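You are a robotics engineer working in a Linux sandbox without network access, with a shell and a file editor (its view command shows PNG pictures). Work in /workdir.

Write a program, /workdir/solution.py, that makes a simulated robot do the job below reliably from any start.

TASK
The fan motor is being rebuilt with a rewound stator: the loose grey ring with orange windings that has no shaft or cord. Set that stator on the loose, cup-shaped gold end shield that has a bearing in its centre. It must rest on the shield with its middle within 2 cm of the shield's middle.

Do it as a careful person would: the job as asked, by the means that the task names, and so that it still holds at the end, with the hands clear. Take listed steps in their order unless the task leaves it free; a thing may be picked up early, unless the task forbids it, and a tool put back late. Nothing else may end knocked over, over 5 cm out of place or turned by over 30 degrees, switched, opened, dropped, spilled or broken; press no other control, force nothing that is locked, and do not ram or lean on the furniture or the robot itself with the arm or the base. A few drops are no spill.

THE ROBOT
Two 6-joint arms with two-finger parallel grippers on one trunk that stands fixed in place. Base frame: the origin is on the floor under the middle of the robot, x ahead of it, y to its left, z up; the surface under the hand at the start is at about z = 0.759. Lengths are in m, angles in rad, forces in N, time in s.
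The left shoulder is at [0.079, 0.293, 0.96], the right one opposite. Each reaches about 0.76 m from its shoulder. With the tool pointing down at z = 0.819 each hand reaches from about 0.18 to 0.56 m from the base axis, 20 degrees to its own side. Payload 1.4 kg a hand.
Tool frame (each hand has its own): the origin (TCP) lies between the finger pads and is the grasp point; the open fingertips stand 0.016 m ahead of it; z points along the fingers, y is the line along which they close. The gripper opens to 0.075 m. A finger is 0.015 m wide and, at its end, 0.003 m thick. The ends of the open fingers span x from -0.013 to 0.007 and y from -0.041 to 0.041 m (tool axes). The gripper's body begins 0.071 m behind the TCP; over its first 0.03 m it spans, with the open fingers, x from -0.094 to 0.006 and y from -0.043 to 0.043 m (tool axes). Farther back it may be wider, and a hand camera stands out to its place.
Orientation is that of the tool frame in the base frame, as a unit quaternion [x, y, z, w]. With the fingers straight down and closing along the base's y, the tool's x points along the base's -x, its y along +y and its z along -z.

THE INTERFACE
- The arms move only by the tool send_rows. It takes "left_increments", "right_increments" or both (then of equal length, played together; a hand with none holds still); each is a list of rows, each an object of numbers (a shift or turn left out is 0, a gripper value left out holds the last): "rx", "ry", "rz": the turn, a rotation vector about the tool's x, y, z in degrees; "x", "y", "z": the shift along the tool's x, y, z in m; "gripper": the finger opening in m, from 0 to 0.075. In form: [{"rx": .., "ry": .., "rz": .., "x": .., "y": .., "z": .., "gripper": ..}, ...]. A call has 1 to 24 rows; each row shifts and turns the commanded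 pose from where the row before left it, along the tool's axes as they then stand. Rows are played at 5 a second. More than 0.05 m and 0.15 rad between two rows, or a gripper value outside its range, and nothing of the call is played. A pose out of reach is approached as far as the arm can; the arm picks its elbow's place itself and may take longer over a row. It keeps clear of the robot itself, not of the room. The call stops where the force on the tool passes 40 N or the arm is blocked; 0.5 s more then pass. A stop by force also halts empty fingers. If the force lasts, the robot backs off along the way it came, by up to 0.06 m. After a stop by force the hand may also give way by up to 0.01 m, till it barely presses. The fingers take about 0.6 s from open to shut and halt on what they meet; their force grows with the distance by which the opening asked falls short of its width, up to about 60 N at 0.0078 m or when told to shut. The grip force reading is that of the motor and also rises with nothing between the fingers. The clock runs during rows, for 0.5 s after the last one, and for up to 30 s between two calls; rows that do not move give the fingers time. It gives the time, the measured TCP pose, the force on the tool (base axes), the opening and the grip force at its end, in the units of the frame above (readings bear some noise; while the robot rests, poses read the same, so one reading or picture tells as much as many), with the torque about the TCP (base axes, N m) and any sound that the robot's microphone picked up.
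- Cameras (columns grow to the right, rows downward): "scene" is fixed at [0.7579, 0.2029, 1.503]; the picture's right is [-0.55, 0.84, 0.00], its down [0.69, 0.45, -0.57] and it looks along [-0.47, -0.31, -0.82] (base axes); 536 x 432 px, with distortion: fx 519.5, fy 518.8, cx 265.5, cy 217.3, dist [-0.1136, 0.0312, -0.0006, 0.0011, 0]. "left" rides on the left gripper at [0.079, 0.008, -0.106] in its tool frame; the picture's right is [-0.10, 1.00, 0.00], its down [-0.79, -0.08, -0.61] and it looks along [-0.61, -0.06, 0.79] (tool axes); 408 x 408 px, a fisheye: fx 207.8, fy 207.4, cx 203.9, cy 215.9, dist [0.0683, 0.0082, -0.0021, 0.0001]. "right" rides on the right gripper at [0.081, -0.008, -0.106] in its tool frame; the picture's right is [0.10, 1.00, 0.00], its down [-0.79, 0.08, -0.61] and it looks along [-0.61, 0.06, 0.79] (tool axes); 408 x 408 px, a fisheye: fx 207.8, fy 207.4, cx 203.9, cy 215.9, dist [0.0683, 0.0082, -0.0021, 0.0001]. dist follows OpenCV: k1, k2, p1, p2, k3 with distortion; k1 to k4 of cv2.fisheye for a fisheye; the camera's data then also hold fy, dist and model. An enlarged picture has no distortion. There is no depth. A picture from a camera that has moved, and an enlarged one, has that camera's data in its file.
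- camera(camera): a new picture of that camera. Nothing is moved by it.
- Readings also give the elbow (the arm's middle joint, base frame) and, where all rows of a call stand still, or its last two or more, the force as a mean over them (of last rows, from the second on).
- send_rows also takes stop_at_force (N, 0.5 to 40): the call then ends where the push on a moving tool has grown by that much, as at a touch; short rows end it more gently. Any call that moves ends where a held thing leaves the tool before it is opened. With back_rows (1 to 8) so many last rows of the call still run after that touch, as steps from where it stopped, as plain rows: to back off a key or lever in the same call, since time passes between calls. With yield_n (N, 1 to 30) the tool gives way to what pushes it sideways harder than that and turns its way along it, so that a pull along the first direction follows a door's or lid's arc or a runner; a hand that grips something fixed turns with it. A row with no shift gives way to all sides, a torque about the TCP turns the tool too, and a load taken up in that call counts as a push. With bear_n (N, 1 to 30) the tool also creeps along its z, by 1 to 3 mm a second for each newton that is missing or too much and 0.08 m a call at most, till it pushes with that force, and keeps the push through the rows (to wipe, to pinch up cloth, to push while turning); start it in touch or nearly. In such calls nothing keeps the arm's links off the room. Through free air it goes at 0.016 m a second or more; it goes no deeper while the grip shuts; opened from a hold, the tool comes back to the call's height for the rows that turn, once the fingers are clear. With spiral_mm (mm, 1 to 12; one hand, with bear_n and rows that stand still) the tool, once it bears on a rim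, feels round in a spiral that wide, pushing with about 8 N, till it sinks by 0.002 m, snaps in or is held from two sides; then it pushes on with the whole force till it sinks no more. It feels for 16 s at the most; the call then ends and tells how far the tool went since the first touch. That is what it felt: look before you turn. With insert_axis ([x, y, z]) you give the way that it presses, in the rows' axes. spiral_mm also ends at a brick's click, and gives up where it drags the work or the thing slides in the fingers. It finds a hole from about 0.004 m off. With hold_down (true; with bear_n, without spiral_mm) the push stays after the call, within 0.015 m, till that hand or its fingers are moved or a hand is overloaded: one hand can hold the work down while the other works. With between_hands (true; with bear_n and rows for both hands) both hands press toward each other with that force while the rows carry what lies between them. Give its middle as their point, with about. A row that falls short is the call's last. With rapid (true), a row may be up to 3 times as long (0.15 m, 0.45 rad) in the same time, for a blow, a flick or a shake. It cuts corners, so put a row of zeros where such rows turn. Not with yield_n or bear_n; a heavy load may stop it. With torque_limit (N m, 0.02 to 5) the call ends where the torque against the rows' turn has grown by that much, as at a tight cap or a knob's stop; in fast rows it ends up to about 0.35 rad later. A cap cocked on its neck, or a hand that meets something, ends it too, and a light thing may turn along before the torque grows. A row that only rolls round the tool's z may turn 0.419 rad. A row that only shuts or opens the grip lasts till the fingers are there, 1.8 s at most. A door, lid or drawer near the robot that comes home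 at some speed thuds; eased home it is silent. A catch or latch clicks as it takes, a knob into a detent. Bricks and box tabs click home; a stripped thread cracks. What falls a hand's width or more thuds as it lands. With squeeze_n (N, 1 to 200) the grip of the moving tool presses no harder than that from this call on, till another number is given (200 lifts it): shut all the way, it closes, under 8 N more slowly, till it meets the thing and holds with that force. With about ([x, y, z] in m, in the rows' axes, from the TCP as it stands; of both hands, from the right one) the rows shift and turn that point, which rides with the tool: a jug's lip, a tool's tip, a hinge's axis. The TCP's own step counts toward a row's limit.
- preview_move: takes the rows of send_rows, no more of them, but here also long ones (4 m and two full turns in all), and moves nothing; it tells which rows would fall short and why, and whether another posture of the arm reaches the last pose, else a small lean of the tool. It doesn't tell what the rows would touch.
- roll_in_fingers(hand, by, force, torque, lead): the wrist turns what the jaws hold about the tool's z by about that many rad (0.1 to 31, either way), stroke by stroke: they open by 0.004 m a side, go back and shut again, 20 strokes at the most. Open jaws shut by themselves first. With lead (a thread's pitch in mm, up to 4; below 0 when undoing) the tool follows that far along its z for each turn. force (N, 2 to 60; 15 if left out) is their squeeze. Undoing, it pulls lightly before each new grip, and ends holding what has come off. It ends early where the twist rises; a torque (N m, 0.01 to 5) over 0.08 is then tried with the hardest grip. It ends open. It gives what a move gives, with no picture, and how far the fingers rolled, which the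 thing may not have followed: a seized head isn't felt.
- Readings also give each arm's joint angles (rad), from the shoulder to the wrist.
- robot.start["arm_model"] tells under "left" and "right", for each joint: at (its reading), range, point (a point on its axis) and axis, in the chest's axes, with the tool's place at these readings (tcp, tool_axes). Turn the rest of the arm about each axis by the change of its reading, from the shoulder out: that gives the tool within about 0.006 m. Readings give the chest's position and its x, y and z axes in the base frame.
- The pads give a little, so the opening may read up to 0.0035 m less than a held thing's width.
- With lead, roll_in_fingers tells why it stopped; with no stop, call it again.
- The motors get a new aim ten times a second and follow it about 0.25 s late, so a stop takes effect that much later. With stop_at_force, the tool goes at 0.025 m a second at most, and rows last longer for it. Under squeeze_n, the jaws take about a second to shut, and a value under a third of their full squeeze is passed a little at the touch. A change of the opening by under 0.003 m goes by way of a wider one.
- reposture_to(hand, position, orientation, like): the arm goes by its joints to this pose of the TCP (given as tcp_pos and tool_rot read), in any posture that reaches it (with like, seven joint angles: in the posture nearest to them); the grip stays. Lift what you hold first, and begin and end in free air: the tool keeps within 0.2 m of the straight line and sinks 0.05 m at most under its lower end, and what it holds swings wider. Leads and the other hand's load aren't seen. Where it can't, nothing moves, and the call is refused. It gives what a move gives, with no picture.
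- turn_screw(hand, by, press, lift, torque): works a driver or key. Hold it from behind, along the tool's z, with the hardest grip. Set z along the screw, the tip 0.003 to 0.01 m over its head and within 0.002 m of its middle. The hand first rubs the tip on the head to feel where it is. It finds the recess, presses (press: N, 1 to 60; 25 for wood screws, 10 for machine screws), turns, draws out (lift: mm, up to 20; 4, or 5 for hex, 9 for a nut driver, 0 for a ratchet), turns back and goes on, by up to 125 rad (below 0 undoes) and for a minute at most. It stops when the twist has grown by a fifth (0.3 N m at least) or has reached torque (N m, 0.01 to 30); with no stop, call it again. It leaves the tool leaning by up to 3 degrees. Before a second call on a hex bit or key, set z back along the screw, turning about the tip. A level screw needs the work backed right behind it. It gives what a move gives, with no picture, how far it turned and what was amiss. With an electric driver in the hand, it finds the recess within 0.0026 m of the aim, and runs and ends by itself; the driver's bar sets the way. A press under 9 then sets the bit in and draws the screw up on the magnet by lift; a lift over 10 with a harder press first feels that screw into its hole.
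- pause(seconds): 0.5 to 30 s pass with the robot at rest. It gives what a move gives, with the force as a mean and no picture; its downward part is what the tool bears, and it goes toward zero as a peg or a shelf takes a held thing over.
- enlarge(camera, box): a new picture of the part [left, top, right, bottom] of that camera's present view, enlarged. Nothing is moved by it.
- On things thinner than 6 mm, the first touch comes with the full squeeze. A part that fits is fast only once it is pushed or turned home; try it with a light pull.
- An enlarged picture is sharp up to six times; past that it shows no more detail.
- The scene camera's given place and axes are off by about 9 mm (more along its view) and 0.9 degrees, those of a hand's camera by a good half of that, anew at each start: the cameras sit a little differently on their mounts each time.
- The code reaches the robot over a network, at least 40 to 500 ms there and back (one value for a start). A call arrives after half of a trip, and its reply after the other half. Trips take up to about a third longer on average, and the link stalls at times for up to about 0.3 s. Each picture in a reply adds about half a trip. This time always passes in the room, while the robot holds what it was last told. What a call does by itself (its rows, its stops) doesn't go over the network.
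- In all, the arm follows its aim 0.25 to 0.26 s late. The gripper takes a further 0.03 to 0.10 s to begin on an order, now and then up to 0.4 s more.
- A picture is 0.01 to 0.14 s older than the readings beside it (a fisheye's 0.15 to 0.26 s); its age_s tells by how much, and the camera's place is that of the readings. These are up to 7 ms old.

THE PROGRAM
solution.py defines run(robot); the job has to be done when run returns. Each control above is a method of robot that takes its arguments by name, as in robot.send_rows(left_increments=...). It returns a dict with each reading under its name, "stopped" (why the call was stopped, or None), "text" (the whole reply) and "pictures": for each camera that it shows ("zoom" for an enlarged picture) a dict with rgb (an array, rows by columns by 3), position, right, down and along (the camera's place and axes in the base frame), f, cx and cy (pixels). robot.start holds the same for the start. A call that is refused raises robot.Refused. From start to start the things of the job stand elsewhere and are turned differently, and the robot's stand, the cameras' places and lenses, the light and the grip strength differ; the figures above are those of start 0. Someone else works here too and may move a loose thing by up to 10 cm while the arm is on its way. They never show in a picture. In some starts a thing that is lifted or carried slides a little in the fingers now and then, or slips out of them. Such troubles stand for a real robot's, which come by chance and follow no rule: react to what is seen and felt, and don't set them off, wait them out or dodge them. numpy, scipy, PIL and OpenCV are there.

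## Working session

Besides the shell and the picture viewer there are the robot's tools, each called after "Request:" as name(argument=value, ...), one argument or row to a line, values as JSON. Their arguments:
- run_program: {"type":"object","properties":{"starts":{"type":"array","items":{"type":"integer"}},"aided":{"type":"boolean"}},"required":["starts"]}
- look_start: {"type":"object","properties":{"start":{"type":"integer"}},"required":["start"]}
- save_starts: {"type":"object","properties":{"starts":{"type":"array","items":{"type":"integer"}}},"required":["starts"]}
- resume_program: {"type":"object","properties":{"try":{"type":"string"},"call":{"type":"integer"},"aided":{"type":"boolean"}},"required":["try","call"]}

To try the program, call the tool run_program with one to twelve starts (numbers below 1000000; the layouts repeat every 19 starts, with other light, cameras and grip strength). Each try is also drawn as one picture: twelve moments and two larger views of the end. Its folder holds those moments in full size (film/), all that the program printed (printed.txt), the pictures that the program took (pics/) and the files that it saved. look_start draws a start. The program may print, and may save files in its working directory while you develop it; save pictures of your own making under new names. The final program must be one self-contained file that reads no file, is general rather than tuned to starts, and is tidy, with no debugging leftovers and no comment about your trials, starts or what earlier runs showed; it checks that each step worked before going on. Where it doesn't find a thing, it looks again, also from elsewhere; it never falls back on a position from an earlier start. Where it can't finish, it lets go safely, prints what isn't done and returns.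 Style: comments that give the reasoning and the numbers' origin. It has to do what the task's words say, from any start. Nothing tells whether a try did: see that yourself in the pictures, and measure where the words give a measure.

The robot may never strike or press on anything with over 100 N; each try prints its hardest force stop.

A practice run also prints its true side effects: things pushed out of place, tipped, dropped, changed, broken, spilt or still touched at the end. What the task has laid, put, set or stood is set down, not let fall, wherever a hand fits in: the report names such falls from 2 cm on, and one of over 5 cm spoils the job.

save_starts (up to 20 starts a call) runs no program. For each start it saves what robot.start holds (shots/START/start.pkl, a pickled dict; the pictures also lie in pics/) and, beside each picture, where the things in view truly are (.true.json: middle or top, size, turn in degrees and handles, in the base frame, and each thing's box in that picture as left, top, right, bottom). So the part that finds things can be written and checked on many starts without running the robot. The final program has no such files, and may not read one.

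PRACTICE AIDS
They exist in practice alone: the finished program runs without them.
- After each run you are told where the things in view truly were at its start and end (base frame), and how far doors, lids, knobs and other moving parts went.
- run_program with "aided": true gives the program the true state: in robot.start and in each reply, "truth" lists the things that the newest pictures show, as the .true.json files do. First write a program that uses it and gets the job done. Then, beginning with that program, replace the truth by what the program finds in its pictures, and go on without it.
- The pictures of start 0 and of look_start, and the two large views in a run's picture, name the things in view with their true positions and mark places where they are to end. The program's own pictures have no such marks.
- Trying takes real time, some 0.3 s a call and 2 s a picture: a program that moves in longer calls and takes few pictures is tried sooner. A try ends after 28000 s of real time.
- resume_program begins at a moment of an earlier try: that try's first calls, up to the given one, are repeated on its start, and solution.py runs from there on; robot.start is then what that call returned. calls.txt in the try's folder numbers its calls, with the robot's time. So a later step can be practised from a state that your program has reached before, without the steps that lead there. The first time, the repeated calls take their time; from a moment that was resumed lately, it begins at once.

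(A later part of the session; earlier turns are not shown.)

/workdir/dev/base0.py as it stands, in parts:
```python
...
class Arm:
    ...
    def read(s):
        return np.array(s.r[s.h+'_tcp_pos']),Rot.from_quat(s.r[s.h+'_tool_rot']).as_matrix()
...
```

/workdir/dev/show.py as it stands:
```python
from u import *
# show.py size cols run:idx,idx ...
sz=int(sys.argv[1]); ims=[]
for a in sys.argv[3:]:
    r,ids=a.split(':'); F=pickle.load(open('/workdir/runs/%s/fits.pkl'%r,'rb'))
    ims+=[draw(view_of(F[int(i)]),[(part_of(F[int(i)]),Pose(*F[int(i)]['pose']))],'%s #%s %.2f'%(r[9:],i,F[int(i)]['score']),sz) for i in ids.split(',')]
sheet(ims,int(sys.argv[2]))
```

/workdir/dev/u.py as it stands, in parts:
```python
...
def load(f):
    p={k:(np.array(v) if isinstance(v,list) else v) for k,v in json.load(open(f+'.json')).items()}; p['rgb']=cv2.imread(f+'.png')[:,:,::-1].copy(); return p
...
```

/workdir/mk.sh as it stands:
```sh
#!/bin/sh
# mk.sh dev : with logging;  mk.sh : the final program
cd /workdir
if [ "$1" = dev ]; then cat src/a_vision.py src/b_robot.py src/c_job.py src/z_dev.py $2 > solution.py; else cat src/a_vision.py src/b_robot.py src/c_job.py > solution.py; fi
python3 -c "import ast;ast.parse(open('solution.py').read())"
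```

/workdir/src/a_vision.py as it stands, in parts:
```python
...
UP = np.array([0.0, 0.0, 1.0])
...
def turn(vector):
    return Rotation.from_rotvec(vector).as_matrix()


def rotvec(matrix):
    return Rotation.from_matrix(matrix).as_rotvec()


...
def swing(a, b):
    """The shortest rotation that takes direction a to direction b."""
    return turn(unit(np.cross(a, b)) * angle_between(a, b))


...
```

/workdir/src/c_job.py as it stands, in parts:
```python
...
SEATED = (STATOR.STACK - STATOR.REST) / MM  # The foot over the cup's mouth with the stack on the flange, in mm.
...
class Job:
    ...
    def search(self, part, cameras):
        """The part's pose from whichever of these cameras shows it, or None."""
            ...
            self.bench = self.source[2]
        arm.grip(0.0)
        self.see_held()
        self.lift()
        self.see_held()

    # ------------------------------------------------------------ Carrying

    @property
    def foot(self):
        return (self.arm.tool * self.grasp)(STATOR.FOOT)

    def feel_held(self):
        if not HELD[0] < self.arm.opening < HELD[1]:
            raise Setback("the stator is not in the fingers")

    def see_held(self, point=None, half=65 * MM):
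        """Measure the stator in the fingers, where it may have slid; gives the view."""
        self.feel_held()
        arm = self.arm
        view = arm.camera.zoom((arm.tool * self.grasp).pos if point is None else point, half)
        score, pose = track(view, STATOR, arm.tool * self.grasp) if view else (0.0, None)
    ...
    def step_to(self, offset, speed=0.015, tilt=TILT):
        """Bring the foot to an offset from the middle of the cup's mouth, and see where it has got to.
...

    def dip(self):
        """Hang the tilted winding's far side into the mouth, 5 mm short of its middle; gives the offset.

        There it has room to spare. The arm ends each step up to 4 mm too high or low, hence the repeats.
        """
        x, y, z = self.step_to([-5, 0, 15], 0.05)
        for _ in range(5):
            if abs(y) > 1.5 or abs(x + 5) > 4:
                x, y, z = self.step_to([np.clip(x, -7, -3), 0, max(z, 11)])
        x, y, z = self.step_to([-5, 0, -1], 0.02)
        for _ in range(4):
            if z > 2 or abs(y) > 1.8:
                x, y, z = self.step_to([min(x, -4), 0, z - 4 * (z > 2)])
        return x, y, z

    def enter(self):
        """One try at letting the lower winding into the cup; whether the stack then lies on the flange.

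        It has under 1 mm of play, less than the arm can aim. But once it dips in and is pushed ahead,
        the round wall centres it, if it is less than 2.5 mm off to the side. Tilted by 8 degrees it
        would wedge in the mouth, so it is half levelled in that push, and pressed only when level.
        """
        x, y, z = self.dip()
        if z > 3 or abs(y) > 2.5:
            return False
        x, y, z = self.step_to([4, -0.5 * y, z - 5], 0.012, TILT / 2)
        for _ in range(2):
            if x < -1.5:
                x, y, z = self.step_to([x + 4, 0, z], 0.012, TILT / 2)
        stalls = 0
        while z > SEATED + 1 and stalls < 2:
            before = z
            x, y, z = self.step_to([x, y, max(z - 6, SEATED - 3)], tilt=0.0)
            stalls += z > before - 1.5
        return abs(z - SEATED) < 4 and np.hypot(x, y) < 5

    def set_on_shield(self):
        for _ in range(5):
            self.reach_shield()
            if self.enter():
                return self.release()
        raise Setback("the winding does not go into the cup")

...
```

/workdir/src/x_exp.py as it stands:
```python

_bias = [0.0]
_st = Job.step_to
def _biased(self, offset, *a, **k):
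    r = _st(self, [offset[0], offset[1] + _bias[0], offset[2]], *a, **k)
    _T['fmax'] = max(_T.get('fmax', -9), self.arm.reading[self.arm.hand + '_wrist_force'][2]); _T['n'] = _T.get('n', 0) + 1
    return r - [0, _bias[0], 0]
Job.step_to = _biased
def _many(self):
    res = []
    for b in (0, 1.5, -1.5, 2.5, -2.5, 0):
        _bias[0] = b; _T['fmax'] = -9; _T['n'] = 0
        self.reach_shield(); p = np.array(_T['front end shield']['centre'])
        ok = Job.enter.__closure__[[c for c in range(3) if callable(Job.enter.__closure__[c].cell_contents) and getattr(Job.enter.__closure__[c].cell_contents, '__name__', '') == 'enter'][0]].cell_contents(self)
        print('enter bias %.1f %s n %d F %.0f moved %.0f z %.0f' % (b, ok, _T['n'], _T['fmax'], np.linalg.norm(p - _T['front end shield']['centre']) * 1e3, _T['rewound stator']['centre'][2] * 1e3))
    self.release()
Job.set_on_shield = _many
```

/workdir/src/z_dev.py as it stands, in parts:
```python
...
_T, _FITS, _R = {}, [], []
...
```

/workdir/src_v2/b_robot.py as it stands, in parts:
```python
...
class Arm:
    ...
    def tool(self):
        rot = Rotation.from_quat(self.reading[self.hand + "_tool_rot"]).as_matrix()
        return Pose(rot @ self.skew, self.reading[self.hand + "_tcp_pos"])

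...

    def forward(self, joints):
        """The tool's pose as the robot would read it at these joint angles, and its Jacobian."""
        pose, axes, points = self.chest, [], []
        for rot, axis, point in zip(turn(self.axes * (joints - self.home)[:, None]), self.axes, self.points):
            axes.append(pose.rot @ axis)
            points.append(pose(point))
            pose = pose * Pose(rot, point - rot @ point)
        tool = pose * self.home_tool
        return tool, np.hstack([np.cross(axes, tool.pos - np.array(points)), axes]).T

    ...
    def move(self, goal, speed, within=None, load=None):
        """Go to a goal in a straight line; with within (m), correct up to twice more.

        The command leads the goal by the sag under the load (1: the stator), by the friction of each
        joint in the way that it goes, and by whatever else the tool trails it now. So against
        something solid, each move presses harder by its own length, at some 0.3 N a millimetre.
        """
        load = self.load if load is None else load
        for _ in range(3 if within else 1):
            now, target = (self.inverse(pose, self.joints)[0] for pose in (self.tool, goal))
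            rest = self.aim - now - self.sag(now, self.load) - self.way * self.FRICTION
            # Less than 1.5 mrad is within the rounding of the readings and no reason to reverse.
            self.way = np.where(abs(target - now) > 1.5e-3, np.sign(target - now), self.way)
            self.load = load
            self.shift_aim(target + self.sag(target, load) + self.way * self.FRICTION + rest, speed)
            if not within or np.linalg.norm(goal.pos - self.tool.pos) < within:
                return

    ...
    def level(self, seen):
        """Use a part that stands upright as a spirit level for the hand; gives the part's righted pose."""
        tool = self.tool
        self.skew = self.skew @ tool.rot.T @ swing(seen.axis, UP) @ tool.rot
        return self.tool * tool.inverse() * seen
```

```bash
cd /workdir && grep -n 'Setback\|set_down\|TEXT' runs/018_start99/log.txt | cut -c1-260; echo; awk '/Setback: the stator has slid/{n++} n>=4' runs/018_start99/log.txt | cut -c1-170 | head -48
```

```text
119:Setback: the stator has slid in the fingers.
123:set_down [ 291.4 -416.   772.3]
218:Setback: the stator has slid in the fingers.
220:set_down [ 289.1 -179.2  765.2]
283:Setback: the stator has slid in the fingers.
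286:set_down [ 318.2 -159.5  767.7]
353:Setback: the stator has slid in the fingers.
355:set_down [ 338.7 -149.   768.1]
398:Setback: the stator has slid in the fingers.
400:set_down [ 342.1 -125.5  774.8]
409:Setback: the stator is no longer under the hand.
428:Setback: the hand's camera does not make out the stator and the fingers.
447:Setback: the hand's camera does not make out the stator and the fingers.

Setback: the stator has slid in the fingers.
heading_for 28
set_down [ 338.7 -149.   768.1]
   #175 locate stator 0.77 at [ 341.4 -175.4  787.9] moved [-1.6 -7.4  5.9] tilt 1 cpu 0.5 t 651 T [ 336. -158.  782.] 0 [ 236. -116.]
   #176 locate shield 0.30 at [768.2 196.  804.3] moved [ -9.8 -20.   21.3] tilt 0 cpu 3.0 t 651 T [ 336. -158.  782.] 0 [ 236. -116.]
   #177 locate shield 0.71 at [ 241.3 -137.2  791.5] moved [3.3 0.8 8.5] tilt 1 cpu 0.4 t 651 T [ 336. -158.  782.] 0 [ 236. -116.]
choose_posture right lean 20 yaw 25
calibrate [ 72.7  -8.4 -94.7] score 0.96
   #178 locate stator 0.64 at [ 335.6 -151.   787. ] moved [-7.9 17.9  5. ] tilt 1 cpu 0.6 t 667 T [ 336. -158.  782.] 0 [ 236. -116.]
   #179 track stator 0.70 at [ 336.8 -148.   786.2] moved [-0.9  3.7 -0.7] tilt 0 cpu 0.1 t 673 T [ 336. -158.  782.] 0 [ 236. -116.]
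   #180 track stator 0.71 at [ 337.  -147.9  785.8] moved [ 0.4  0.4 -0.4] tilt 0 cpu 0.1 t 676 T [ 336. -158.  782.] 0 [ 236. -116.]
   #181 track stator 0.70 at [ 337.7 -149.1  785.6] moved [ 0.8 -1.  -0.2] tilt 0 cpu 0.2 t 680 T [ 336. -158.  782.] 0 [ 236. -116.]
   #182 track stator 0.73 at [ 337.8 -148.7  785.2] moved [-0.1  0.6 -0.2] tilt 0 cpu 0.1 t 684 T [ 336. -158.  782.] 0 [ 236. -116.]
see_held off [ 1.1 -0.1  0.1] turned 0.4 opening 62.1
   #183 track stator 0.75 at [ 336.7 -149.1  823.4] moved [ 0.2  0.1 -0.1] tilt 1 cpu 0.1 t 689 T [ 334. -158.  819.] 1 [ 236. -116.]
see_held off [ 1.2 -0.1  0.1] turned 0.5 opening 62.1
heading_for 43
   #184 track stator 0.71 at [ 273.3 -102.3  824.7] moved [ 0.1 -0.  -0.2] tilt 1 cpu 0.1 t 694 T [ 272. -116.  819.] 1 [ 236. -116.]
see_held off [ 1.2 -0.1  0.2] turned 0.5 opening 62.1
   #185 locate shield 0.67 at [ 236.9 -105.   789.1] moved [-6.1 22.1  6.1] tilt 0 cpu 0.5 t 694 T [ 272. -116.  819.] 1 [ 236. -116.]
   #186 track stator 0.70 at [ 235.9 -107.1  824.2] moved [ 0.2  0.3 -1.5] tilt 9 cpu 0.1 t 699 T [ 236. -122.  822.] 7 [ 236. -116.]
see_held off [1.  0.  1.6] turned 0.5 opening 62.1
   #187 follow shield 0.70 at [ 234.5 -101.4  786.8] moved [-1.8  3.8 -3. ] tilt 0 cpu 0.1 t 699 T [ 236. -122.  822.] 7 [ 236. -116.]
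step_to [-5.  0. 15.] -> [-6.4 -5.3 16. ] true [-6.9 -4.4 16. ] F [-0.1, -2.0, -3.4] elbow 2.33
   #188 track stator 0.69 at [ 233.2 -103.6  826.2] moved [-0.  -0.3 -0.3] tilt 8 cpu 0.1 t 703 T [ 234. -118.  823.] 7 [ 236. -116.]
see_held off [ 1.3 -0.2  1.7] turned 0.9 opening 62.1
   #189 follow shield 0.72 at [ 235.  -100.8  786.9] moved [0.4 0.6 0.2] tilt 1 cpu 0.1 t 703 T [ 234. -118.  823.] 7 [ 236. -116.]
step_to [-6.4  0.  16. ] -> [-6.4 -0.9 18. ] true [-5.6 -0.1 17. ] F [2.8, 2.2, -3.0] elbow 2.34
   #190 track stator 0.65 at [ 233.1 -102.2  808.1] moved [-0.  -0.2 -0.2] tilt 8 cpu 0.1 t 708 T [ 234. -117.  805.] 6 [ 236. -116.]
see_held off [ 1.5 -0.3  1.7] turned 1.0 opening 62.1
   #191 follow shield 0.68 at [ 234.6 -100.8  787.1] moved [-0.4 -0.   0.2] tilt 1 cpu 0.1 t 708 T [ 234. -117.  805.] 6 [ 236. -116.]
step_to [-5.  0. -1.] -> [-5.2  0.   0. ] true [-4.5  0.6 -1. ] F [0.4, -0.2, -0.2] elbow 2.39
   #192 track stator 0.59 at [238.2 -99.  802.6] moved [-1.3 -0.8 -0.3] tilt 14 cpu 2.7 t 713 T [ 238. -114.  798.] 12 [ 235. -116.]
see_held off [ 0.9 -0.3  2.5] turned 10.5 opening 61.6
   #193 follow shield 0.75 at [ 235.2 -101.1  788. ] moved [ 0.6 -0.2  0.8] tilt 1 cpu 0.1 t 713 T [ 238. -114.  798.] 12 [ 235. -116.]
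step_to [ 4. -0. -5.] -> [-1.5 -0.1 -5.7] true [-1.2 -0.6 -8. ] F [2.0, 2.4, -3.3] elbow 2.44
   #194 track stator 0.65 at [ 236.4 -101.   802.1] moved [-1.3 -2.3 -0.3] tilt 8 cpu 0.8 t 719 T [ 238. -114.  795.] 3 [ 236. -115.]
see_held off [ 2.5 -1.1  1.9] turned 14.2 opening 61.6
   #195 follow shield 0.75 at [236.4 -99.6 790. ] moved [1.2 1.5 2. ] tilt 1 cpu 0.1 t 719 T [ 238. -114.  795.] 3 [ 236. -115.]
step_to [ 2.5  0.  -5.7] -> [-4.1 -0.8 -8.4] true [  0.9  -0.6 -11. ] F [2.8, 2.4, -4.1] elbow 2.62
   #196 track stator 0.55 at [ 232.5 -100.4  804.8] moved [-4.3 -0.7  3.2] tilt 3 cpu 8.1 t 723 T [ 238. -113.  794.] 1 [ 238. -114.]
see_held off [ 4.3  1.1 -3.1] turned 12.9 opening 61.6
   #197 follow shield 0.72 at [236.7 -98.1 791.6] moved [0.3 1.5 1.6] tilt 1 cpu 0.1 t 723 T [ 238. -113.  794.] 1 [ 238. -114.]
step_to [-0.1  0.  -8.4] -> [-5.8  1.4 -7.3] true [  0.3   0.7 -12. ] F [2.6, 1.6, -4.0] elbow 2.68
   #198 track stator 0.61 at [ 229.8 -100.6  805.5] moved [-3.6 -1.2  2.7] tilt 3 cpu 5.8 t 734 T [ 239. -112.  791.] 2 [ 239. -113.]
Setback: the stator has slid in the fingers.
heading_for 31
set_down [ 342.1 -125.5  774.8]
```

```bash
cd /workdir && for s in 101 99 108 20; do echo == $s; grep 'see_held\|Setback' runs/018_start$s/log.txt | awk '/Setback/{printf " | SETBACK\n"; prev=""; next}{gsub(/[\[\]]/," "); cur=sprintf("%.0f,%.0f/%.0f",$3,$5,$7); if(cur!=prev) printf "%s ",cur; prev=cur}' | sed 's/-0/0/g' | cut -c1-260; echo; done; grep -n -i 'stop\|force' runs/018_start99/calls.txt | head
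```

```text
== 101
1,1/0 4,0/3 5,0/3 4,0/3 5,0/3 5,0/10 5,-1/14 4,0/14 5,0/15 5,-1/15 5,0/15 5,-1/15  | SETBACK
0,1/0 1,5/0 1,5/1 1,5/0 2,4/9  | SETBACK
0,0/0 0,-1/0 0,0/0 0,-1/1 0,-1/0 0,-1/1 0,0/0 0,-1/0 0,-1/1 0,0/1 0,-1/1 0,-1/3 0,-1/3 0,-1/4 2,2/4 

== 99
0,1/0 0,0/5 0,0/6 0,1/5 0,0/6 0,1/6 0,0/6 0,1/6 0,1/7 0,2/8 0,1/7  | SETBACK
0,0/0 2,4/2 2,4/3  | SETBACK
1,0/0 1,0/1 1,0/0 0,0/3 0,0/5 0,1/5 0,0/7  | SETBACK
-1,0/0 -1,0/0 -1,1/0 -1,1/9 -1,2/9 -1,1/9 -1,1/10  | SETBACK
1,0/0 1,2/0 1,2/1 2,2/1 1,2/10 2,2/14 4,-3/13  | SETBACK
 | SETBACK
 | SETBACK
 | SETBACK

== 108
0,1/0 0,1/1 0,1/0 0,1/1 0,1/2 0,1/1 1,0/8 0,0/8 0,2/8 1,0/8  | SETBACK
-1,1/0 -1,1/1 -1,1/2 -1,1/1 -1,1/2 -1,1/1 -1,1/2 -1,1/1 0,1/1 -1,1/1 0,1/1 

== 20
0,1/0  | SETBACK
0,1/0 0,0/1 1,1/1 2,4/4 2,3/1 2,3/5 2,2/7 2,2/8 2,2/7 2,2/8 2,2/7 2,2/8 3,1/15  | SETBACK
1,1/0 1,2/0 2,4/1 2,4/2 2,4/0 2,1/3 2,3/6 2,2/6 2,3/6 2,2/6  | SETBACK
-1,0/0 -1,0/0 1,6/1 1,6/0 1,6/1 1,6/2 2,6/15 3,6/15 2,6/15  | SETBACK
0,-1/0 0,-1/0 0,0/0 0,0/0 0,2/1 0,2/1 0,3/1 -1,3/1 0,3/2 -1,6/0 -2,6/1  | SETBACK
 | SETBACK
 | SETBACK
 | SETBACK
```

```bash
cd /workdir && sed -n 396,428p runs/018_start99/log.txt | cut -c1-170; cd dev; python3 show.py 330 4 018_start99:190,192,194,196,198,201,202,203
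```

```text
step_to [-0.1  0.  -8.4] -> [-5.8  1.4 -7.3] true [  0.3   0.7 -12. ] F [2.6, 1.6, -4.0] elbow 2.68
   #198 track stator 0.61 at [ 229.8 -100.6  805.5] moved [-3.6 -1.2  2.7] tilt 3 cpu 5.8 t 734 T [ 239. -112.  791.] 2 [ 239. -113.]
Setback: the stator has slid in the fingers.
heading_for 31
set_down [ 342.1 -125.5  774.8]
   #199 locate stator 0.69 at [ 350.1 -126.5  791. ] moved [-4.9 -3.5  9. ] tilt 1 cpu 0.8 t 767 T [ 348. -134.  782.] 0 [ 239. -112.]
   #200 locate shield 0.71 at [ 244.6 -132.7  791.6] moved [ 0.6 -6.7  8.6] tilt 1 cpu 0.5 t 767 T [ 348. -134.  782.] 0 [ 239. -112.]
choose_posture right lean 20 yaw 31
calibrate [ 73.4  -8.6 -96.3] score 0.96
   #201 locate stator 0.67 at [ 349.6 -126.7  785.9] moved [-6.2 -3.8  3.9] tilt 0 cpu 0.8 t 778 T [ 348. -134.  782.] 0 [ 239. -112.]
   #202 track stator 0.63 at [ 351.3 -123.1  782.8] moved [ 1.7  3.7 -6.2] tilt 0 cpu 0.1 t 784 T [ 348. -134.  782.] 0 [ 239. -112.]
   #203 track stator 0.55 at [ 353.7 -120.2  772.8] moved [  3.7   4.1 -14.7] tilt 6 cpu 10.1 t 789 T [ 348. -134.  782.] 0 [ 239. -112.]
   #204 track stator 0.41 at [ 359.7 -119.2  758.8] moved [  6.    1.1 -23.8] tilt 5 cpu 11.9 t 804 T [ 348. -134.  782.] 0 [ 239. -112.]
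Setback: the stator is no longer under the hand.
   #205 locate stator 0.75 at [ 353.6 -151.6  788. ] moved [-1.4 -7.6  6. ] tilt 1 cpu 0.4 t 824 T [ 348. -134.  782.] 0 [ 239. -112.]
   #206 locate shield 0.70 at [ 244.6 -132.5  791.5] moved [-2.4 -3.5  8.5] tilt 1 cpu 0.4 t 824 T [ 348. -134.  782.] 0 [ 239. -112.]
choose_posture right lean 20 yaw 28
calibrate [ 73.4  -8.6 -96.3] score 0.42
   #207 locate stator 0.45 at [ 383. -100.  742.] moved [ 27.1  44.7 -40. ] tilt 6 cpu 6.8 t 834 T [ 348. -134.  782.] 0 [ 239. -112.]
   #208 locate stator 0.75 at [ 353.6 -151.5  787.9] moved [-1.4 -7.5  5.9] tilt 1 cpu 0.5 t 834 T [ 348. -134.  782.] 0 [ 239. -112.]
choose_posture right lean 20 yaw 28
calibrate [ 73.4  -8.6 -96.3] score 0.36
   #209 locate stator 0.45 at [ 378.8 -102.   749.9] moved [ 22.9  42.8 -32.1] tilt 7 cpu 9.2 t 850 T [ 348. -134.  782.] 0 [ 239. -112.]
   #210 locate stator 0.75 at [ 353.5 -151.6  788. ] moved [-1.5 -7.6  6. ] tilt 1 cpu 0.6 t 850 T [ 348. -134.  782.] 0 [ 239. -112.]
choose_posture right lean 20 yaw 28
calibrate [ 73.4  -8.6 -96.3] score 0.41
   #211 locate stator 0.45 at [ 381.4 -101.6  745.5] moved [ 25.5  43.2 -36.5] tilt 6 cpu 9.6 t 868 T [ 348. -134.  782.] 0 [ 239. -112.]
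   #212 locate stator 0.75 at [ 353.6 -151.6  788. ] moved [-1.4 -7.6  6. ] tilt 1 cpu 0.5 t 868 T [ 348. -134.  782.] 0 [ 239. -112.]
choose_posture right lean 20 yaw 28
calibrate [ 73.4  -8.6 -96.3] score 0.39
   #213 locate stator 0.45 at [ 382.9 -100.8  741.8] moved [ 27.   44.  -40.2] tilt 6 cpu 6.9 t 886 T [ 348. -134.  782.] 0 [ 239. -112.]
   #214 locate stator 0.75 at [ 353.6 -151.5  787.9] moved [-1.4 -7.5  5.9] tilt 1 cpu 0.5 t 886 T [ 348. -134.  782.] 0 [ 239. -112.]
Setback: the hand's camera does not make out the stator and the fingers.
```

View /workdir/dev/a.png

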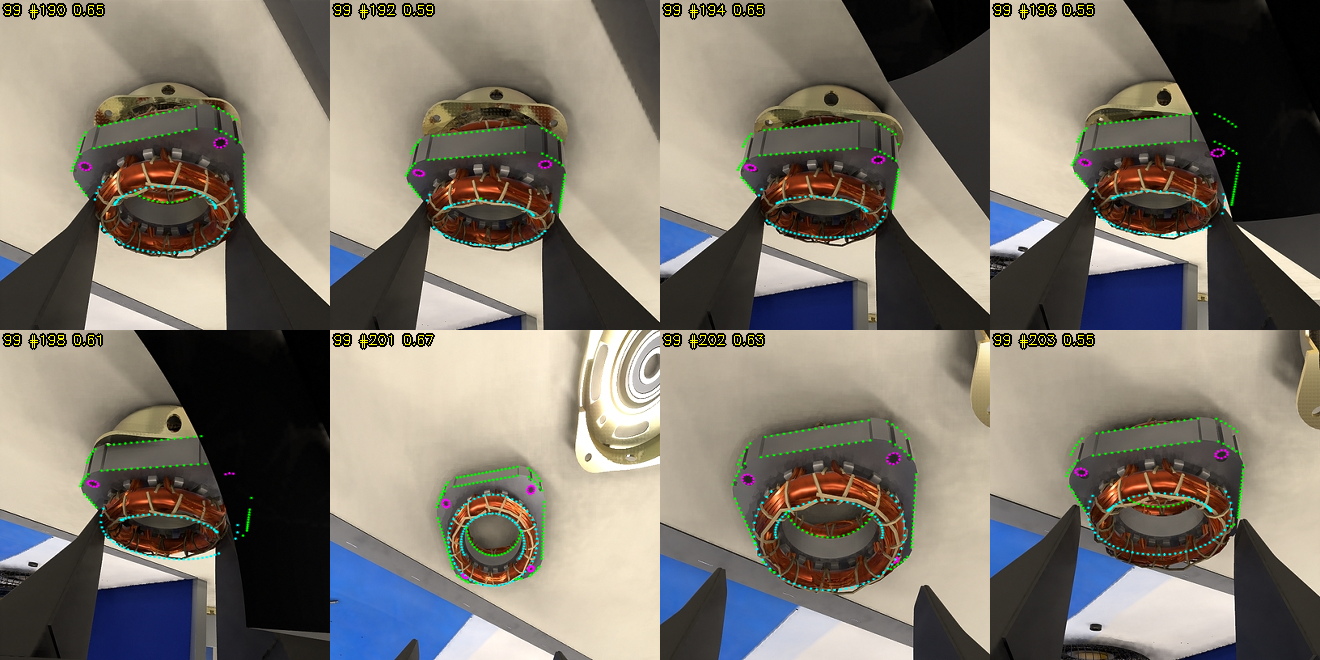

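```bash
cd /workdir/dev && python3 - <<'E'
from u import *
import re
for s in (99,20):
    F=pickle.load(open(f'../runs/018_start{s}/fits.pkl','rb'))
    print(s,['%d:%.0e'%(i,abs(np.linalg.det(F[i]['cam'][0])-1)) for i in range(3,len(F),len(F)//12)], max(abs(np.linalg.det(f['cam'][0])-1) for f in F))
for s in (101,99,108,20):
    L=open(f'../runs/018_start{s}/log.txt').read().splitlines(); prev=None
    for i,l in enumerate(L):
        if l.startswith('choose'): prev=None
        if l.startswith('see_held') or l.startswith('Setback: the stator has slid'):
            nxt=next((m for m in L[i+1:i+3] if m.startswith('step_to')),None)
            t=re.search(r' t (\d+)',L[i-1]).group(1)
            if l.startswith('Set'): print(s,t,'SETBACK',re.search(r'moved \[.*?\] tilt \d+',L[i-1]).group(0),'after',[m[:24] for m in L[:i] if m.startswith(('step_to','heading','enter'))][-1]); continue
            v=np.array(re.findall(r'-?\d+\.\d*',l)[:4],float)
            if prev is not None and (abs(v-prev)>[1.5,1.5,1.5,2.5]).any(): print(s,t,(v-prev),(re.sub(r'true.*F','F',nxt)[8:80] if nxt else 'free move'))
            prev=v
E
```

```text
99 ['3:9e-16', '21:4e-14', '39:3e-13', '57:1e-12', '75:8e-11', '93:2e-10', '111:2e-09', '129:6e-08', '147:5e-06', '165:4e-05', '183:4e-03', '201:1e-02', '219:2e-01'] 0.2491878661622332
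20 ['3:3e-15', '24:1e-13', '45:1e-11', '66:3e-11', '87:3e-10', '108:2e-08', '129:7e-08', '150:5e-06', '171:5e-05', '192:1e-04', '213:1e-03', '234:1e-02', '255:2e-16'] 1.645804984347885
101 43 [ 3.4 -0.2 -0.9  2.1] free move
101 78 [ 0.4  0.1 -0.4  7.5] [ 0.2  0.2 -8.3] -> [-0.4  0.2 -5. ] F [3.4, 1.3, 1.1] elbow 2.52
101 86 [-0.3  0.2 -1.1  3.5] [ -0.4   0.2 -11. ] -> [ 1.2 -0.3 -9.5] F [4.0, 0.0, -3.5] elbow 2.75
101 126 SETBACK moved [-0.4 -0.2 -0. ] tilt 1 after step_to [  0.   -0.1 -15
101 177 [ 1.5 -0.1  4.7  0.2] free move
101 248 [ 0.4 -0.1 -1.   8.7] [ 0.3 -0.3 -7.9] -> [ 0.1 -0.  -9.5] F [-1.3, 0.9, 4.6] elbow 2.62
101 258 SETBACK moved [-0.   0.2 -3.7] tilt 0 after heading_for 39
101 456 [1.6 0.  3.1 0.1] [  1.9   0.2 -11.2] -> [  1.8   0.2 -14.1] F [2.2, 0.3, -4.6] elbow 2.67
99 71 [ 0.   0.1 -0.6  4.6] [-1.2 -1.5 -9. ] -> [  1.2  -0.1 -11.2] F [2.1, 2.0, -4.0] elbow 2.51
99 164 SETBACK moved [-1.7 -1.5  0.4] tilt 12 after step_to [-5.   2.5 -1. ]
99 256 [1.7 0.  4.5 2.1] free move
99 348 SETBACK moved [-3.1 -3.4  1. ] tilt 10 after step_to [-0.7 -2.1 -8.5]
99 440 [-0.7  0.2 -0.4  2.7] [ 4.  -0.7 -4.9] -> [ 1.5 -0.3 -5.8] F [0.7, 2.3, -3.9] elbow 2.37
99 475 SETBACK moved [-2.4 -2.7  0.2] tilt 10 after step_to [ 4.   1.1 -5.8]
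99 586 [-0.4 -0.1  0.6  8.7] [ 4.  -0.1 -6.8] -> [-0.3  0.6 -7.4] F [1.4, 1.8, -2.6] elbow 2.41
99 624 SETBACK moved [-1.7 -1.6  0. ] tilt 6 after step_to [ 4.   0.9 -4.9]
99 713 [-0.6  0.   0.8  9.5] [ 4. -0. -5.] -> [-1.5 -0.1 -5.7] F [2.0, 2.4, -3.3] elbow 2.44
99 719 [ 1.6 -0.8 -0.6  3.7] [ 2.5  0.  -5.7] -> [-4.1 -0.8 -8.4] F [2.8, 2.4, -4.1] elbow 2.62
99 723 [ 1.8  2.2 -5.  -1.3] [-0.1  0.  -8.4] -> [-5.8  1.4 -7.3] F [2.6, 1.6, -4.0] elbow 2.68
99 734 SETBACK moved [-3.6 -1.2  2.7] tilt 3 after step_to [-0.1  0.  -8.4]
108 134 [ 0.1  0.  -0.1  6.3] [ 0.7 -1.6 -7.6] -> [ 0.  -1.2 -7. ] F [0.4, -1.3, -2.1] elbow 2.11
108 164 SETBACK moved [-1.5  0.9 -0.6] tilt 15 after step_to [-4.   2.5 -0.8]
20 82 SETBACK moved [-4.4 -1.5  0.2] tilt 14 after step_to [ 4.   1.5 -6.4]
20 147 [0.9 0.2 2.9 2.5] [-5.  0. 15.] -> [-1.6 -2.9 12.3] F [2.4, 0.8, -3.6] elbow 2.21
20 163 [ 0.2  0.  -0.6  3.5] [-0.6  1.  -8.1] -> [-0.5  1.1 -3.3] F [-1.0, -1.0, 8.4] elbow 2.40
20 243 [ 0.2  0.1 -0.8  7.2] [-1.9  2.6 -7.8] -> [-0.3  1.7 -2.3] F [-1.2, -3.3, 7.6] elbow 2.56
20 246 SETBACK moved [-0.1 -0.  -0.1] tilt 0 after step_to [-1.9  2.6 -7.8]
20 325 [ 0.7 -0.1  2.2  1. ] free move
20 345 [ 0.1  0.1 -2.3  3. ] [-0.1  1.7 -7.9] -> [ 1.5  1.4 -1.7] F [-0.7, -1.6, 11.2] elbow 2.41
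20 369 SETBACK moved [-2.6 -2.   0.7] tilt 8 after step_to [-0.6 -2.3 -8.1]
20 428 [1.7 0.  5.8 0.7] [-5.  0. 15.] -> [-3.1 -0.6  8.1] F [2.5, 1.5, -4.0] elbow 2.25
20 494 [ 1.3 -0.1  0.  12.9] [-0.8 -2.5 -7.6] -> [-0.8 -2.2 -3.4] F [-3.4, 0.3, 11.4] elbow 2.48
20 540 SETBACK moved [-1.   0.4 -7.3] tilt 9 after heading_for 30
20 588 [0.3 0.  1.6 0.4] [-5.  0. -1.] -> [-3.4 -1.1 -2.1] F [1.4, -0.2, -1.7] elbow 2.31
20 608 [-0.4  0.1  2.5 -1.1] [-5.   1.5 -1. ] -> [-1.8  1.  -3.3] F [-0.5, -0.6, -2.4] elbow 2.35
20 614 SETBACK moved [0.5 0.2 0.1] tilt 0 after step_to [ 4.   1.8 -8.3]
```

```bash
cd /workdir && grep 'step_to\|enter' runs/018_start97/log.txt | head -9 | cut -c1-130; python3 - <<'E'
p='/workdir/src/b_robot.py'; s=open(p).read()
s=s.replace("        self.skew = self.skew @ tool.rot.T @ swing(seen.axis, UP) @ tool.rot\n",
"        # By way of a rotation vector, so that rounding errors cannot build up in it.\n        self.skew = turn(rotvec(self.skew @ tool.rot.T @ swing(seen.axis, UP) @ tool.rot))\n")
s=s.replace('''    def forward(self, joints):''','''    @property
    def presses(self):
        """Whether the tool is pushed up: in free air the stator's weight, less friction, reads -1 to -5 N."""
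        return self.reading[self.hand + "_wrist_force"][2] > 1.0

    def forward(self, joints):''')
s=s.replace("at some 0.3 N a millimetre.","at 0.2 to 0.6 N a millimetre.")
open(p,'w').write(s)
p='/workdir/src/c_job.py'; s=open(p).read()
old=s[s.index('    def dip('):s.index('    def set_on_shield(')]
new='''    def dip(self):
        """Hang the tilted winding's far side into the mouth, 5 mm short of its middle; gives the offset.

        There it has room to spare. The arm ends each step up to 4 mm too high or low, hence the repeats.
        """
        x, y, z = self.step_to([-5, 0, 15], 0.05)
        for _ in range(5):
            if abs(y) > 1.5 or abs(x + 5) > 4:
                x, y, z = self.step_to([np.clip(x, -7, -3), 0, max(z, 11)])
        x, y, z = self.step_to([-5, 0, 0], 0.02)
        for _ in range(4):
            if z > 2 or abs(y) > 1.3:
                x, y, z = self.step_to([min(x, -4), 0, z - 4 * (z > 2)])
        return x, y, z

    def enter(self):
        """One try at letting the lower winding into the cup; whether the stack then lies on the flange.

        It has under 1 mm of play, less than the arm can aim. But once it dips in and is pushed ahead,
        the round wall centres it, if it is less than 2 mm off to the side. At -5 its near side comes
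        down to the rim. Pressed on from there it would wedge, so it is levelled first.
        """
        x, y, z = self.dip()
        if z > 3 or abs(y) > 2.5:
            return False
        x, y, z = self.step_to([5, -0.5 * y, -5.5], 0.012)
        for _ in range(3):
            if x < -1 or (z > -4 and not self.arm.presses):
                x, y, z = self.step_to([x + 3, 0, min(z, -5.5)], 0.012)
        x, y, z = self.step_to([x + 1, y, z - 1], tilt=0.0)
        for _ in range(6):
            before = z
            if z > SEATED + 1:
                x, y, z = self.step_to([x, y, max(z - 6, SEATED - 3)], tilt=0.0)
            if z > before - 1.5 and self.arm.presses:
                break
        return abs(z - SEATED) < 4 and np.hypot(x, y) < 5

'''
s=s.replace(old,new)
open(p,'w').write(s)
p='/workdir/src/x_exp.py'; s=open(p).read()
s=s.replace("(0, 1.5, -1.5, 2.5, -2.5, 0)","(0, 1.2, -1.2, 0)[_T.get('k', 0):]").replace("_bias[0] = b;","_bias[0] = b; _T['k'] = _T.get('k', 0) + 1;").replace("    res = []\n","    if _T.get('k', 0) > 3: _T['k'] = 3\n")
open(p,'w').write(s)
E
./mk.sh dev src/x_exp.py
```

```text
step_to [-5.  0. 15.] -> [-3.6 -2.3  7.4] true [-3.8 -2.   8. ] F [4.4, 4.3, -4.6] elbow 1.46
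step_to [-3.6  0.  11. ] -> [-5.8 -0.2 10.3] true [-6.   0.4 11. ] F [0.0, -0.7, -6.7] elbow 1.44
step_to [-5.  0. -1.] -> [-1.6  0.9  7.4] true [-1.6  0.6  8. ] F [0.4, 0.1, -2.2] elbow 1.47
step_to [-4.   0.   3.4] -> [-5.   1.5  2. ] true [-5.8  1.8  2. ] F [-3.1, -4.7, -3.0] elbow 1.45
step_to [ 4.  -0.7 -3. ] -> [9.9 2.4 0.7] true [10.4  1.4  1. ] F [1.9, 4.9, -3.0] elbow 1.53
step_to [ 9.9  2.4 -5.3] -> [11.7  1.3 -0.3] true [11.  0.  0.] F [1.7, 3.3, -2.3] elbow 1.63
step_to [11.7  1.3 -6.3] -> [12.1  1.2 -0.3] true [11.  0.  0.] F [-2.7, -3.8, -0.2] elbow 1.63
enter bias 0.0 False n 7 F -0 moved 0 z 806
step_to [-5.   1.5 15. ] -> [-4.3 -2.7  7.3] true [-4.6 -2.6  8. ] F [2.1, 3.9, -4.7] elbow 1.45
```

Request:
run_program(
  starts=[101,99,97,108,20],
  aided=true,
)

```text
start 101: the program ran to its end; ended at 152 s after 139 calls; force stops 0; side effects: none; picture: runs/019_start101/film.png
truly, at the start (base frame, m): rewound stator middle [0.374, -0.421, 0.782], turned -112.0 degrees; front end shield middle [0.27, -0.202, 0.771], turned 132.0 degrees; plain yoke clamp middle [0.568, -0.271, 0.763], turned 22.0 degrees; cross-head screwdriver middle [0.705, -0.422, 0.771], turned 43.0 degrees
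truly, at the end (base frame, m): rewound stator middle [0.283, -0.196, 0.79], turned -68.0 degrees; front end shield middle [0.282, -0.196, 0.771], turned 126.0 degrees; plain yoke clamp middle [0.568, -0.271, 0.763], turned 22.0 degrees; worn bearing middle [0.627, -0.058, 0.763], turned -90.0 degrees; left front guard clip middle [0.648, 0.042, 0.838], turned to 90.0 degrees (shut 0.0, open 90.0)
truly, parts that move: meter switch turns from 0 (shut) to 90 (open) degrees: 0 at the start, 0 to 0 on the way, 0 at the end; right front guard clip turns from 0 (shut) to 90 (open) degrees: 90 at the start, 90 to 90 on the way, 90 at the end; left front guard clip turns from 0 (shut) to 90 (open) degrees: 90 at the start, 90 to 90 on the way, 90 at the end
choose_posture right lean 20 yaw -19
enter bias 0.0 True n 6 F 0 moved 5 z 790
enter bias 1.2 True n 7 F -1 moved 4 z 790
enter bias -1.2 True n 7 F 0 moved 6 z 790
enter bias 0.0 True n 7 F -1 moved 4 z 790
Done: the stator rests in the end shield, 1 mm off its middle.

start 99: the program ran to its end; ended at 201 s after 143 calls; force stops 0; side effects: none; picture: runs/019_start99/film.png
truly, at the start (base frame, m): rewound stator middle [0.274, -0.399, 0.782], turned 143.0 degrees; front end shield middle [0.248, -0.113, 0.771], turned 42.0 degrees; long self-tapping screw middle [0.529, -0.241, 0.763], turned -154.0 degrees; plain yoke clamp middle [0.568, -0.271, 0.763], turned 22.0 degrees; motor screw middle [0.569, -0.253, 0.763], turned 93.0 degrees; worn bearing middle [0.627, -0.058, 0.763], turned -90.0 degrees; fibre spacer middle [0.67, -0.265, 0.761], turned -115.0 degrees; left front guard clip middle [0.648, 0.042, 0.838], turned to 90.0 degrees (shut 0.0, open 90.0); cross-head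 screwdriver middle [0.705, -0.422, 0.771], turned 43.0 degrees; green motor lead middle [0.716, -0.354, 0.768]
truly, at the end (base frame, m): rewound stator middle [0.257, -0.097, 0.79], turned -150.0 degrees; front end shield middle [0.256, -0.098, 0.771], turned 45.0 degrees; long self-tapping screw middle [0.529, -0.241, 0.763], turned -154.0 degrees; motor screw middle [0.569, -0.253, 0.763], turned 93.0 degrees; plain yoke clamp middle [0.568, -0.271, 0.763], turned 22.0 degrees; worn bearing middle [0.627, -0.058, 0.763], turned -90.0 degrees; left front guard clip middle [0.648, 0.042, 0.838], turned to 90.0 degrees (shut 0.0, open 90.0)
truly, parts that move: left front guard clip turns from 0 (shut) to 90 (open) degrees: 90 at the start, 90 to 90 on the way, 90 at the end; meter switch turns from 0 (shut) to 90 (open) degrees: 0 at the start, 0 to 0 on the way, 0 at the end
choose_posture right lean 20 yaw -27
enter bias 0.0 True n 5 F -2 moved 4 z 793
enter bias 1.2 True n 8 F -0 moved 7 z 790
enter bias -1.2 True n 7 F 1 moved 7 z 790
enter bias 0.0 True n 7 F 1 moved 6 z 790
Done: the stator rests in the end shield, 1 mm off its middle.

start 97: the program ran to its end; ended at 232 s after 206 calls; force stops 0; side effects: none; picture: runs/019_start97/film.png
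truly, at the start (base frame, m): rewound stator middle [0.625, -0.107, 0.782], turned 2.0 degrees; front end shield middle [0.359, 0.123, 0.771], turned -68.0 degrees; long self-tapping screw middle [0.615, 0.204, 0.763], turned -109.0 degrees; left front guard clip middle [0.499, 0.488, 0.838], turned to 90.0 degrees (shut 0.0, open 90.0); worn bearing middle [0.555, 0.402, 0.763], turned -45.0 degrees; motor screw middle [0.652, 0.224, 0.763], turned 138.0 degrees; plain yoke clamp middle [0.664, 0.21, 0.763], turned 67.0 degrees; motor cover middle [0.585, 0.495, 0.865], turned 42.0 degrees; motor cowl middle [0.633, 0.499, 0.815], turned -50.0 degrees; motor screw middle [0.68, 0.429, 0.763], turned 148.0 degrees
truly, at the end (base frame, m): rewound stator middle [0.366, 0.128, 0.79], turned 35.0 degrees; front end shield middle [0.365, 0.127, 0.771], turned -70.0 degrees; long self-tapping screw middle [0.615, 0.204, 0.763], turned -109.0 degrees; motor screw middle [0.652, 0.224, 0.763], turned 138.0 degrees; plain yoke clamp middle [0.664, 0.21, 0.763], turned 67.0 degrees; worn bearing middle [0.555, 0.402, 0.763], turned -45.0 degrees; left front guard clip middle [0.499, 0.488, 0.838], turned to 90.0 degrees (shut 0.0, open 90.0); motor cover middle [0.585, 0.495, 0.865], turned 42.0 degrees
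truly, parts that move: left front guard clip turns from 0 (shut) to 90 (open) degrees: 90 at the start, 90 to 90 on the way, 90 at the end; right front guard clip turns from 0 (shut) to 90 (open) degrees: 90 at the start, 90 to 90 on the way, 90 at the end; meter switch turns from 0 (shut) to 90 (open) degrees: 0 at the start, 0 to 0 on the way, 0 at the end
choose_posture right lean 40 yaw 17
enter bias 0.0 True n 11 F 1 moved 3 z 790
Setback: the stator has slid in the fingers.
choose_posture right lean 32 yaw 41
enter bias -1.2 True n 9 F -2 moved 3 z 790
enter bias 0.0 True n 10 F -1 moved 4 z 790
Done: the stator rests in the end shield, 1 mm off its middle.

start 108: the program ran to its end; ended at 231 s after 155 calls; force stops 0; side effects: none; picture: runs/019_start108/film.png
truly, at the start (base frame, m): rewound stator middle [0.456, -0.07, 0.782], turned -48.0 degrees; front end shield middle [0.414, 0.11, 0.771], turned -16.0 degrees; long self-tapping screw middle [0.579, 0.169, 0.763], turned -109.0 degrees; motor screw middle [0.616, 0.189, 0.763], turned 138.0 degrees; worn bearing middle [0.519, 0.367, 0.763], turned -45.0 degrees; plain yoke clamp middle [0.629, 0.175, 0.763], turned 67.0 degrees; left front guard clip middle [0.464, 0.453, 0.838], turned to 90.0 degrees (shut 0.0, open 90.0); motor cover middle [0.55, 0.46, 0.865], turned 42.0 degrees
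truly, at the end (base frame, m): rewound stator middle [0.429, 0.1, 0.79], turned -35.0 degrees; front end shield middle [0.428, 0.1, 0.771], turned -20.0 degrees; long self-tapping screw middle [0.579, 0.169, 0.763], turned -109.0 degrees; motor screw middle [0.616, 0.189, 0.763], turned 138.0 degrees; plain yoke clamp middle [0.629, 0.175, 0.763], turned 67.0 degrees; worn bearing middle [0.519, 0.367, 0.763], turned -45.0 degrees; left front guard clip middle [0.464, 0.453, 0.838], turned to 90.0 degrees (shut 0.0, open 90.0); motor cover middle [0.55, 0.46, 0.865], turned 42.0 degrees; green motor lead middle [0.792, 0.221, 0.768]; motor cowl middle [0.597, 0.464, 0.815], turned -50.0 degrees; rear end shield middle [0.769, 0.328, 0.797], turned -46.0 degrees; cross-head screwdriver middle [0.832, 0.165, 0.771], turned 88.0 degrees; wound stator middle [0.79, 0.305, 0.797], turned -46.0 degrees
truly, parts that move: left front guard clip turns from 0 (shut) to 90 (open) degrees: 90 at the start, 90 to 90 on the way, 90 at the end; right front guard clip turns from 0 (shut) to 90 (open) degrees: 90 at the start, 90 to 90 on the way, 90 at the end
choose_posture left lean 28 yaw -43
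enter bias 0.0 True n 7 F -0 moved 4 z 790
enter bias 1.2 True n 8 F -1 moved 6 z 790
enter bias -1.2 True n 8 F 4 moved 4 z 790
enter bias 0.0 True n 8 F -1 moved 5 z 790
Done: the stator rests in the end shield, 2 mm off its middle.

start 20: the program ran to its end; ended at 152 s after 133 calls; force stops 0; side effects: none; picture: runs/019_start20/film.png
truly, at the start (base frame, m): rewound stator middle [0.268, -0.387, 0.782], turned 124.0 degrees; front end shield middle [0.309, -0.171, 0.771], turned -149.0 degrees; plain yoke clamp middle [0.568, -0.271, 0.763], turned 22.0 degrees; left front guard clip middle [0.648, 0.042, 0.838], turned to 90.0 degrees (shut 0.0, open 90.0); cross-head screwdriver middle [0.705, -0.422, 0.771], turned 43.0 degrees
truly, at the end (base frame, m): rewound stator middle [0.321, -0.166, 0.79], turned 168.0 degrees; front end shield middle [0.32, -0.166, 0.771], turned -147.0 degrees; plain yoke clamp middle [0.568, -0.271, 0.763], turned 22.0 degrees; motor cover middle [0.714, -0.014, 0.865], turned -3.0 degrees
truly, parts that move: left front guard clip turns from 0 (shut) to 90 (open) degrees: 90 at the start, 90 to 90 on the way, 90 at the end
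choose_posture right lean 20 yaw -17
enter bias 0.0 True n 6 F -0 moved 4 z 790
enter bias 1.2 True n 7 F -0 moved 6 z 790
enter bias -1.2 True n 6 F -0 moved 5 z 790
enter bias 0.0 True n 6 F 0 moved 4 z 790
Done: the stator rests in the end shield, 2 mm off its middle.
```

```bash
cd /workdir; awk '{print} /Setback/{exit}' runs/019_start97/log.txt | grep 'step_to\|enter\|Setback\|heading' | cut -c1-120;  grep -B3 Setback runs/019_start97/log.txt | cut -c1-150; grep 'step_to' runs/019_start99/log.txt | head -5 | cut -c1-120
```

```text
heading_for 28
heading_for 40
heading_for 52
step_to [-5.  0. 15.] -> [-3.3 -3.4  8.5] true [-3.9 -3.4  9. ] F [1.7, 1.7, -5.2] elbow 1.44
step_to [-3.3  0.  11. ] -> [-7.   1.1  8.7] true [-7.2  1.9  9. ] F [-0.4, 0.1, -5.8] elbow 1.44
step_to [-5.  0.  0.] -> [-2.1  2.   8.3] true [-2.6  1.4  9. ] F [-1.1, -0.3, -1.0] elbow 1.45
step_to [-4.   0.   4.3] -> [-4.6  0.8  4.5] true [-5.2  1.   5. ] F [-2.4, -2.2, -2.8] elbow 1.44
step_to [-4.6  0.   0.5] -> [-3.8 -0.   0. ] true [-4.2  0.2  1. ] F [-0.2, 2.5, -2.1] elbow 1.46
step_to [ 5.   0.  -5.5] -> [-0.1  0.3 -8. ] true [-1.   0.4 -8. ] F [-4.0, -4.8, -2.8] elbow 1.41
step_to [ 0.9  0.3 -9. ] -> [  0.1  -1.4 -10.3] true [ -0.6  -1.4 -10. ] F [3.8, 3.6, -5.1] elbow 1.67
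step_to [  0.1  -1.4 -16.3] -> [  0.2  -1.2 -12.7] true [ -0.6  -1.4 -13. ] F [1.2, 1.1, -2.2] elbow 1.69
step_to [  0.2  -1.2 -18.7] -> [  1.   -0.9 -15. ] true [  0.2  -0.8 -15. ] F [-2.6, -4.6, -2.1] elbow 1.68
step_to [  1.   -0.9 -19. ] -> [  1.3  -0.5 -15. ] true [  0.2  -0.8 -15. ] F [-2.7, -3.1, 0.4] elbow 1.68
step_to [  1.3  -0.5 -19. ] -> [  1.3  -0.3 -15.1] true [  1.   -0.2 -16. ] F [-5.0, -7.0, 0.8] elbow 1.67
enter bias 0.0 True n 11 F 1 moved 3 z 790
heading_for 53
Setback: the stator has slid in the fingers.
enter bias 0.0 True n 11 F 1 moved 3 z 790
heading_for 53
   #35 track stator 0.71 at [394.1 150.1 813.2] moved [-0.5 -0.9 -9.5] tilt 1 cpu 0.1 t 93 T [383. 158. 817.] 1 [361. 125.]
Setback: the stator has slid in the fingers.
step_to [-5.  0. 15.] -> [-6.4 -1.1 18.5] true [-6.8 -0.6 19. ] F [1.7, 1.1, -4.8] elbow 2.29
step_to [-5.  0.  0.] -> [-5.4 -1.1 -1.1] true [-6.   0.1  0. ] F [0.6, -0.6, -1.5] elbow 2.34
step_to [ 5.   0.6 -5.5] -> [ 0.4  0.1 -6.5] true [-0.4 -0.1 -5. ] F [-1.3, -4.1, -2.8] elbow 2.31
step_to [ 1.4  0.1 -7.5] -> [ 1.   0.8 -8.3] true [-0.4  1.4 -7. ] F [1.2, 2.9, -4.3] elbow 2.48
step_to [  1.    0.8 -14.3] -> [  0.8   0.7 -15. ] true [ -0.7   0.7 -13. ] F [-0.1, -0.5, -2.1] elbow 2.49
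```

```bash
cd /workdir && python3 - <<'E'
p='/workdir/src/c_job.py'; s=open(p).read()
old=s[s.index("        for _ in range(3):\n            if x < -1 or"):s.index("        return abs(z - SEATED) < 4")]
new='''        for _ in range(3):
            if x > 4:  # It has ridden over the far rim.
                return False
            if x < -1 or (z > -4 and not self.arm.presses):
                x, y, z = self.step_to([x + 3, 0, min(z, -5.5)], 0.012)
        x, y, z = self.step_to([x + 1, y, z - 1], tilt=0.0)
        for _ in range(6):
            before = z
            x, y, z = self.step_to([x, y, max(z - 6, SEATED - 3)], tilt=0.0)
            if z > before - 1.5 and (z < SEATED + 3 or self.arm.presses):
                break
'''
s=s.replace(old,new); open(p,'w').write(s)
E
./mk.sh dev; cat > dev/jumps.py <<'E'
import sys,glob,re,numpy as np
# where did the true places jump between two pictures without the hand being the cause?
for d in sorted(glob.glob('/workdir/runs/%s_*/log.txt'%sys.argv[1])):
    prev=None; out=[]
    for l in open(d):
        m=re.search(r' t (\d+) T \[(.*?)\] (\d+) \[(.*?)\]',l)
        if m:
            a,b=np.array(m[2].split(),float),np.array(m[4].split(),float)
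            if prev is not None:
                if np.linalg.norm(b-prev[1])>12: out.append('t%s shield %s->%s'%(m[1],prev[1],b))
                if np.linalg.norm((a-prev[0])[:2])>12 and a[2]<785 and prev[0][2]<785: out.append('t%s stator %s->%s'%(m[1],prev[0][:2],a[:2]))
            prev=a,b
    if out: print(d.split('/')[-2],out)
E
for r in 016 017 018 019; do python3 dev/jumps.py $r; done
```

```text
016_start20 ['t123 shield [ 309. -171.]->[ 283. -266.]', 't276 shield [ 282. -267.]->[ 267. -270.]']
017_start101 ['t60 shield [ 271. -202.]->[ 307. -185.]']
018_start101 ['t105 shield [ 267. -203.]->[ 256. -208.]', 't231 shield [ 269. -202.]->[ 258. -207.]']
```

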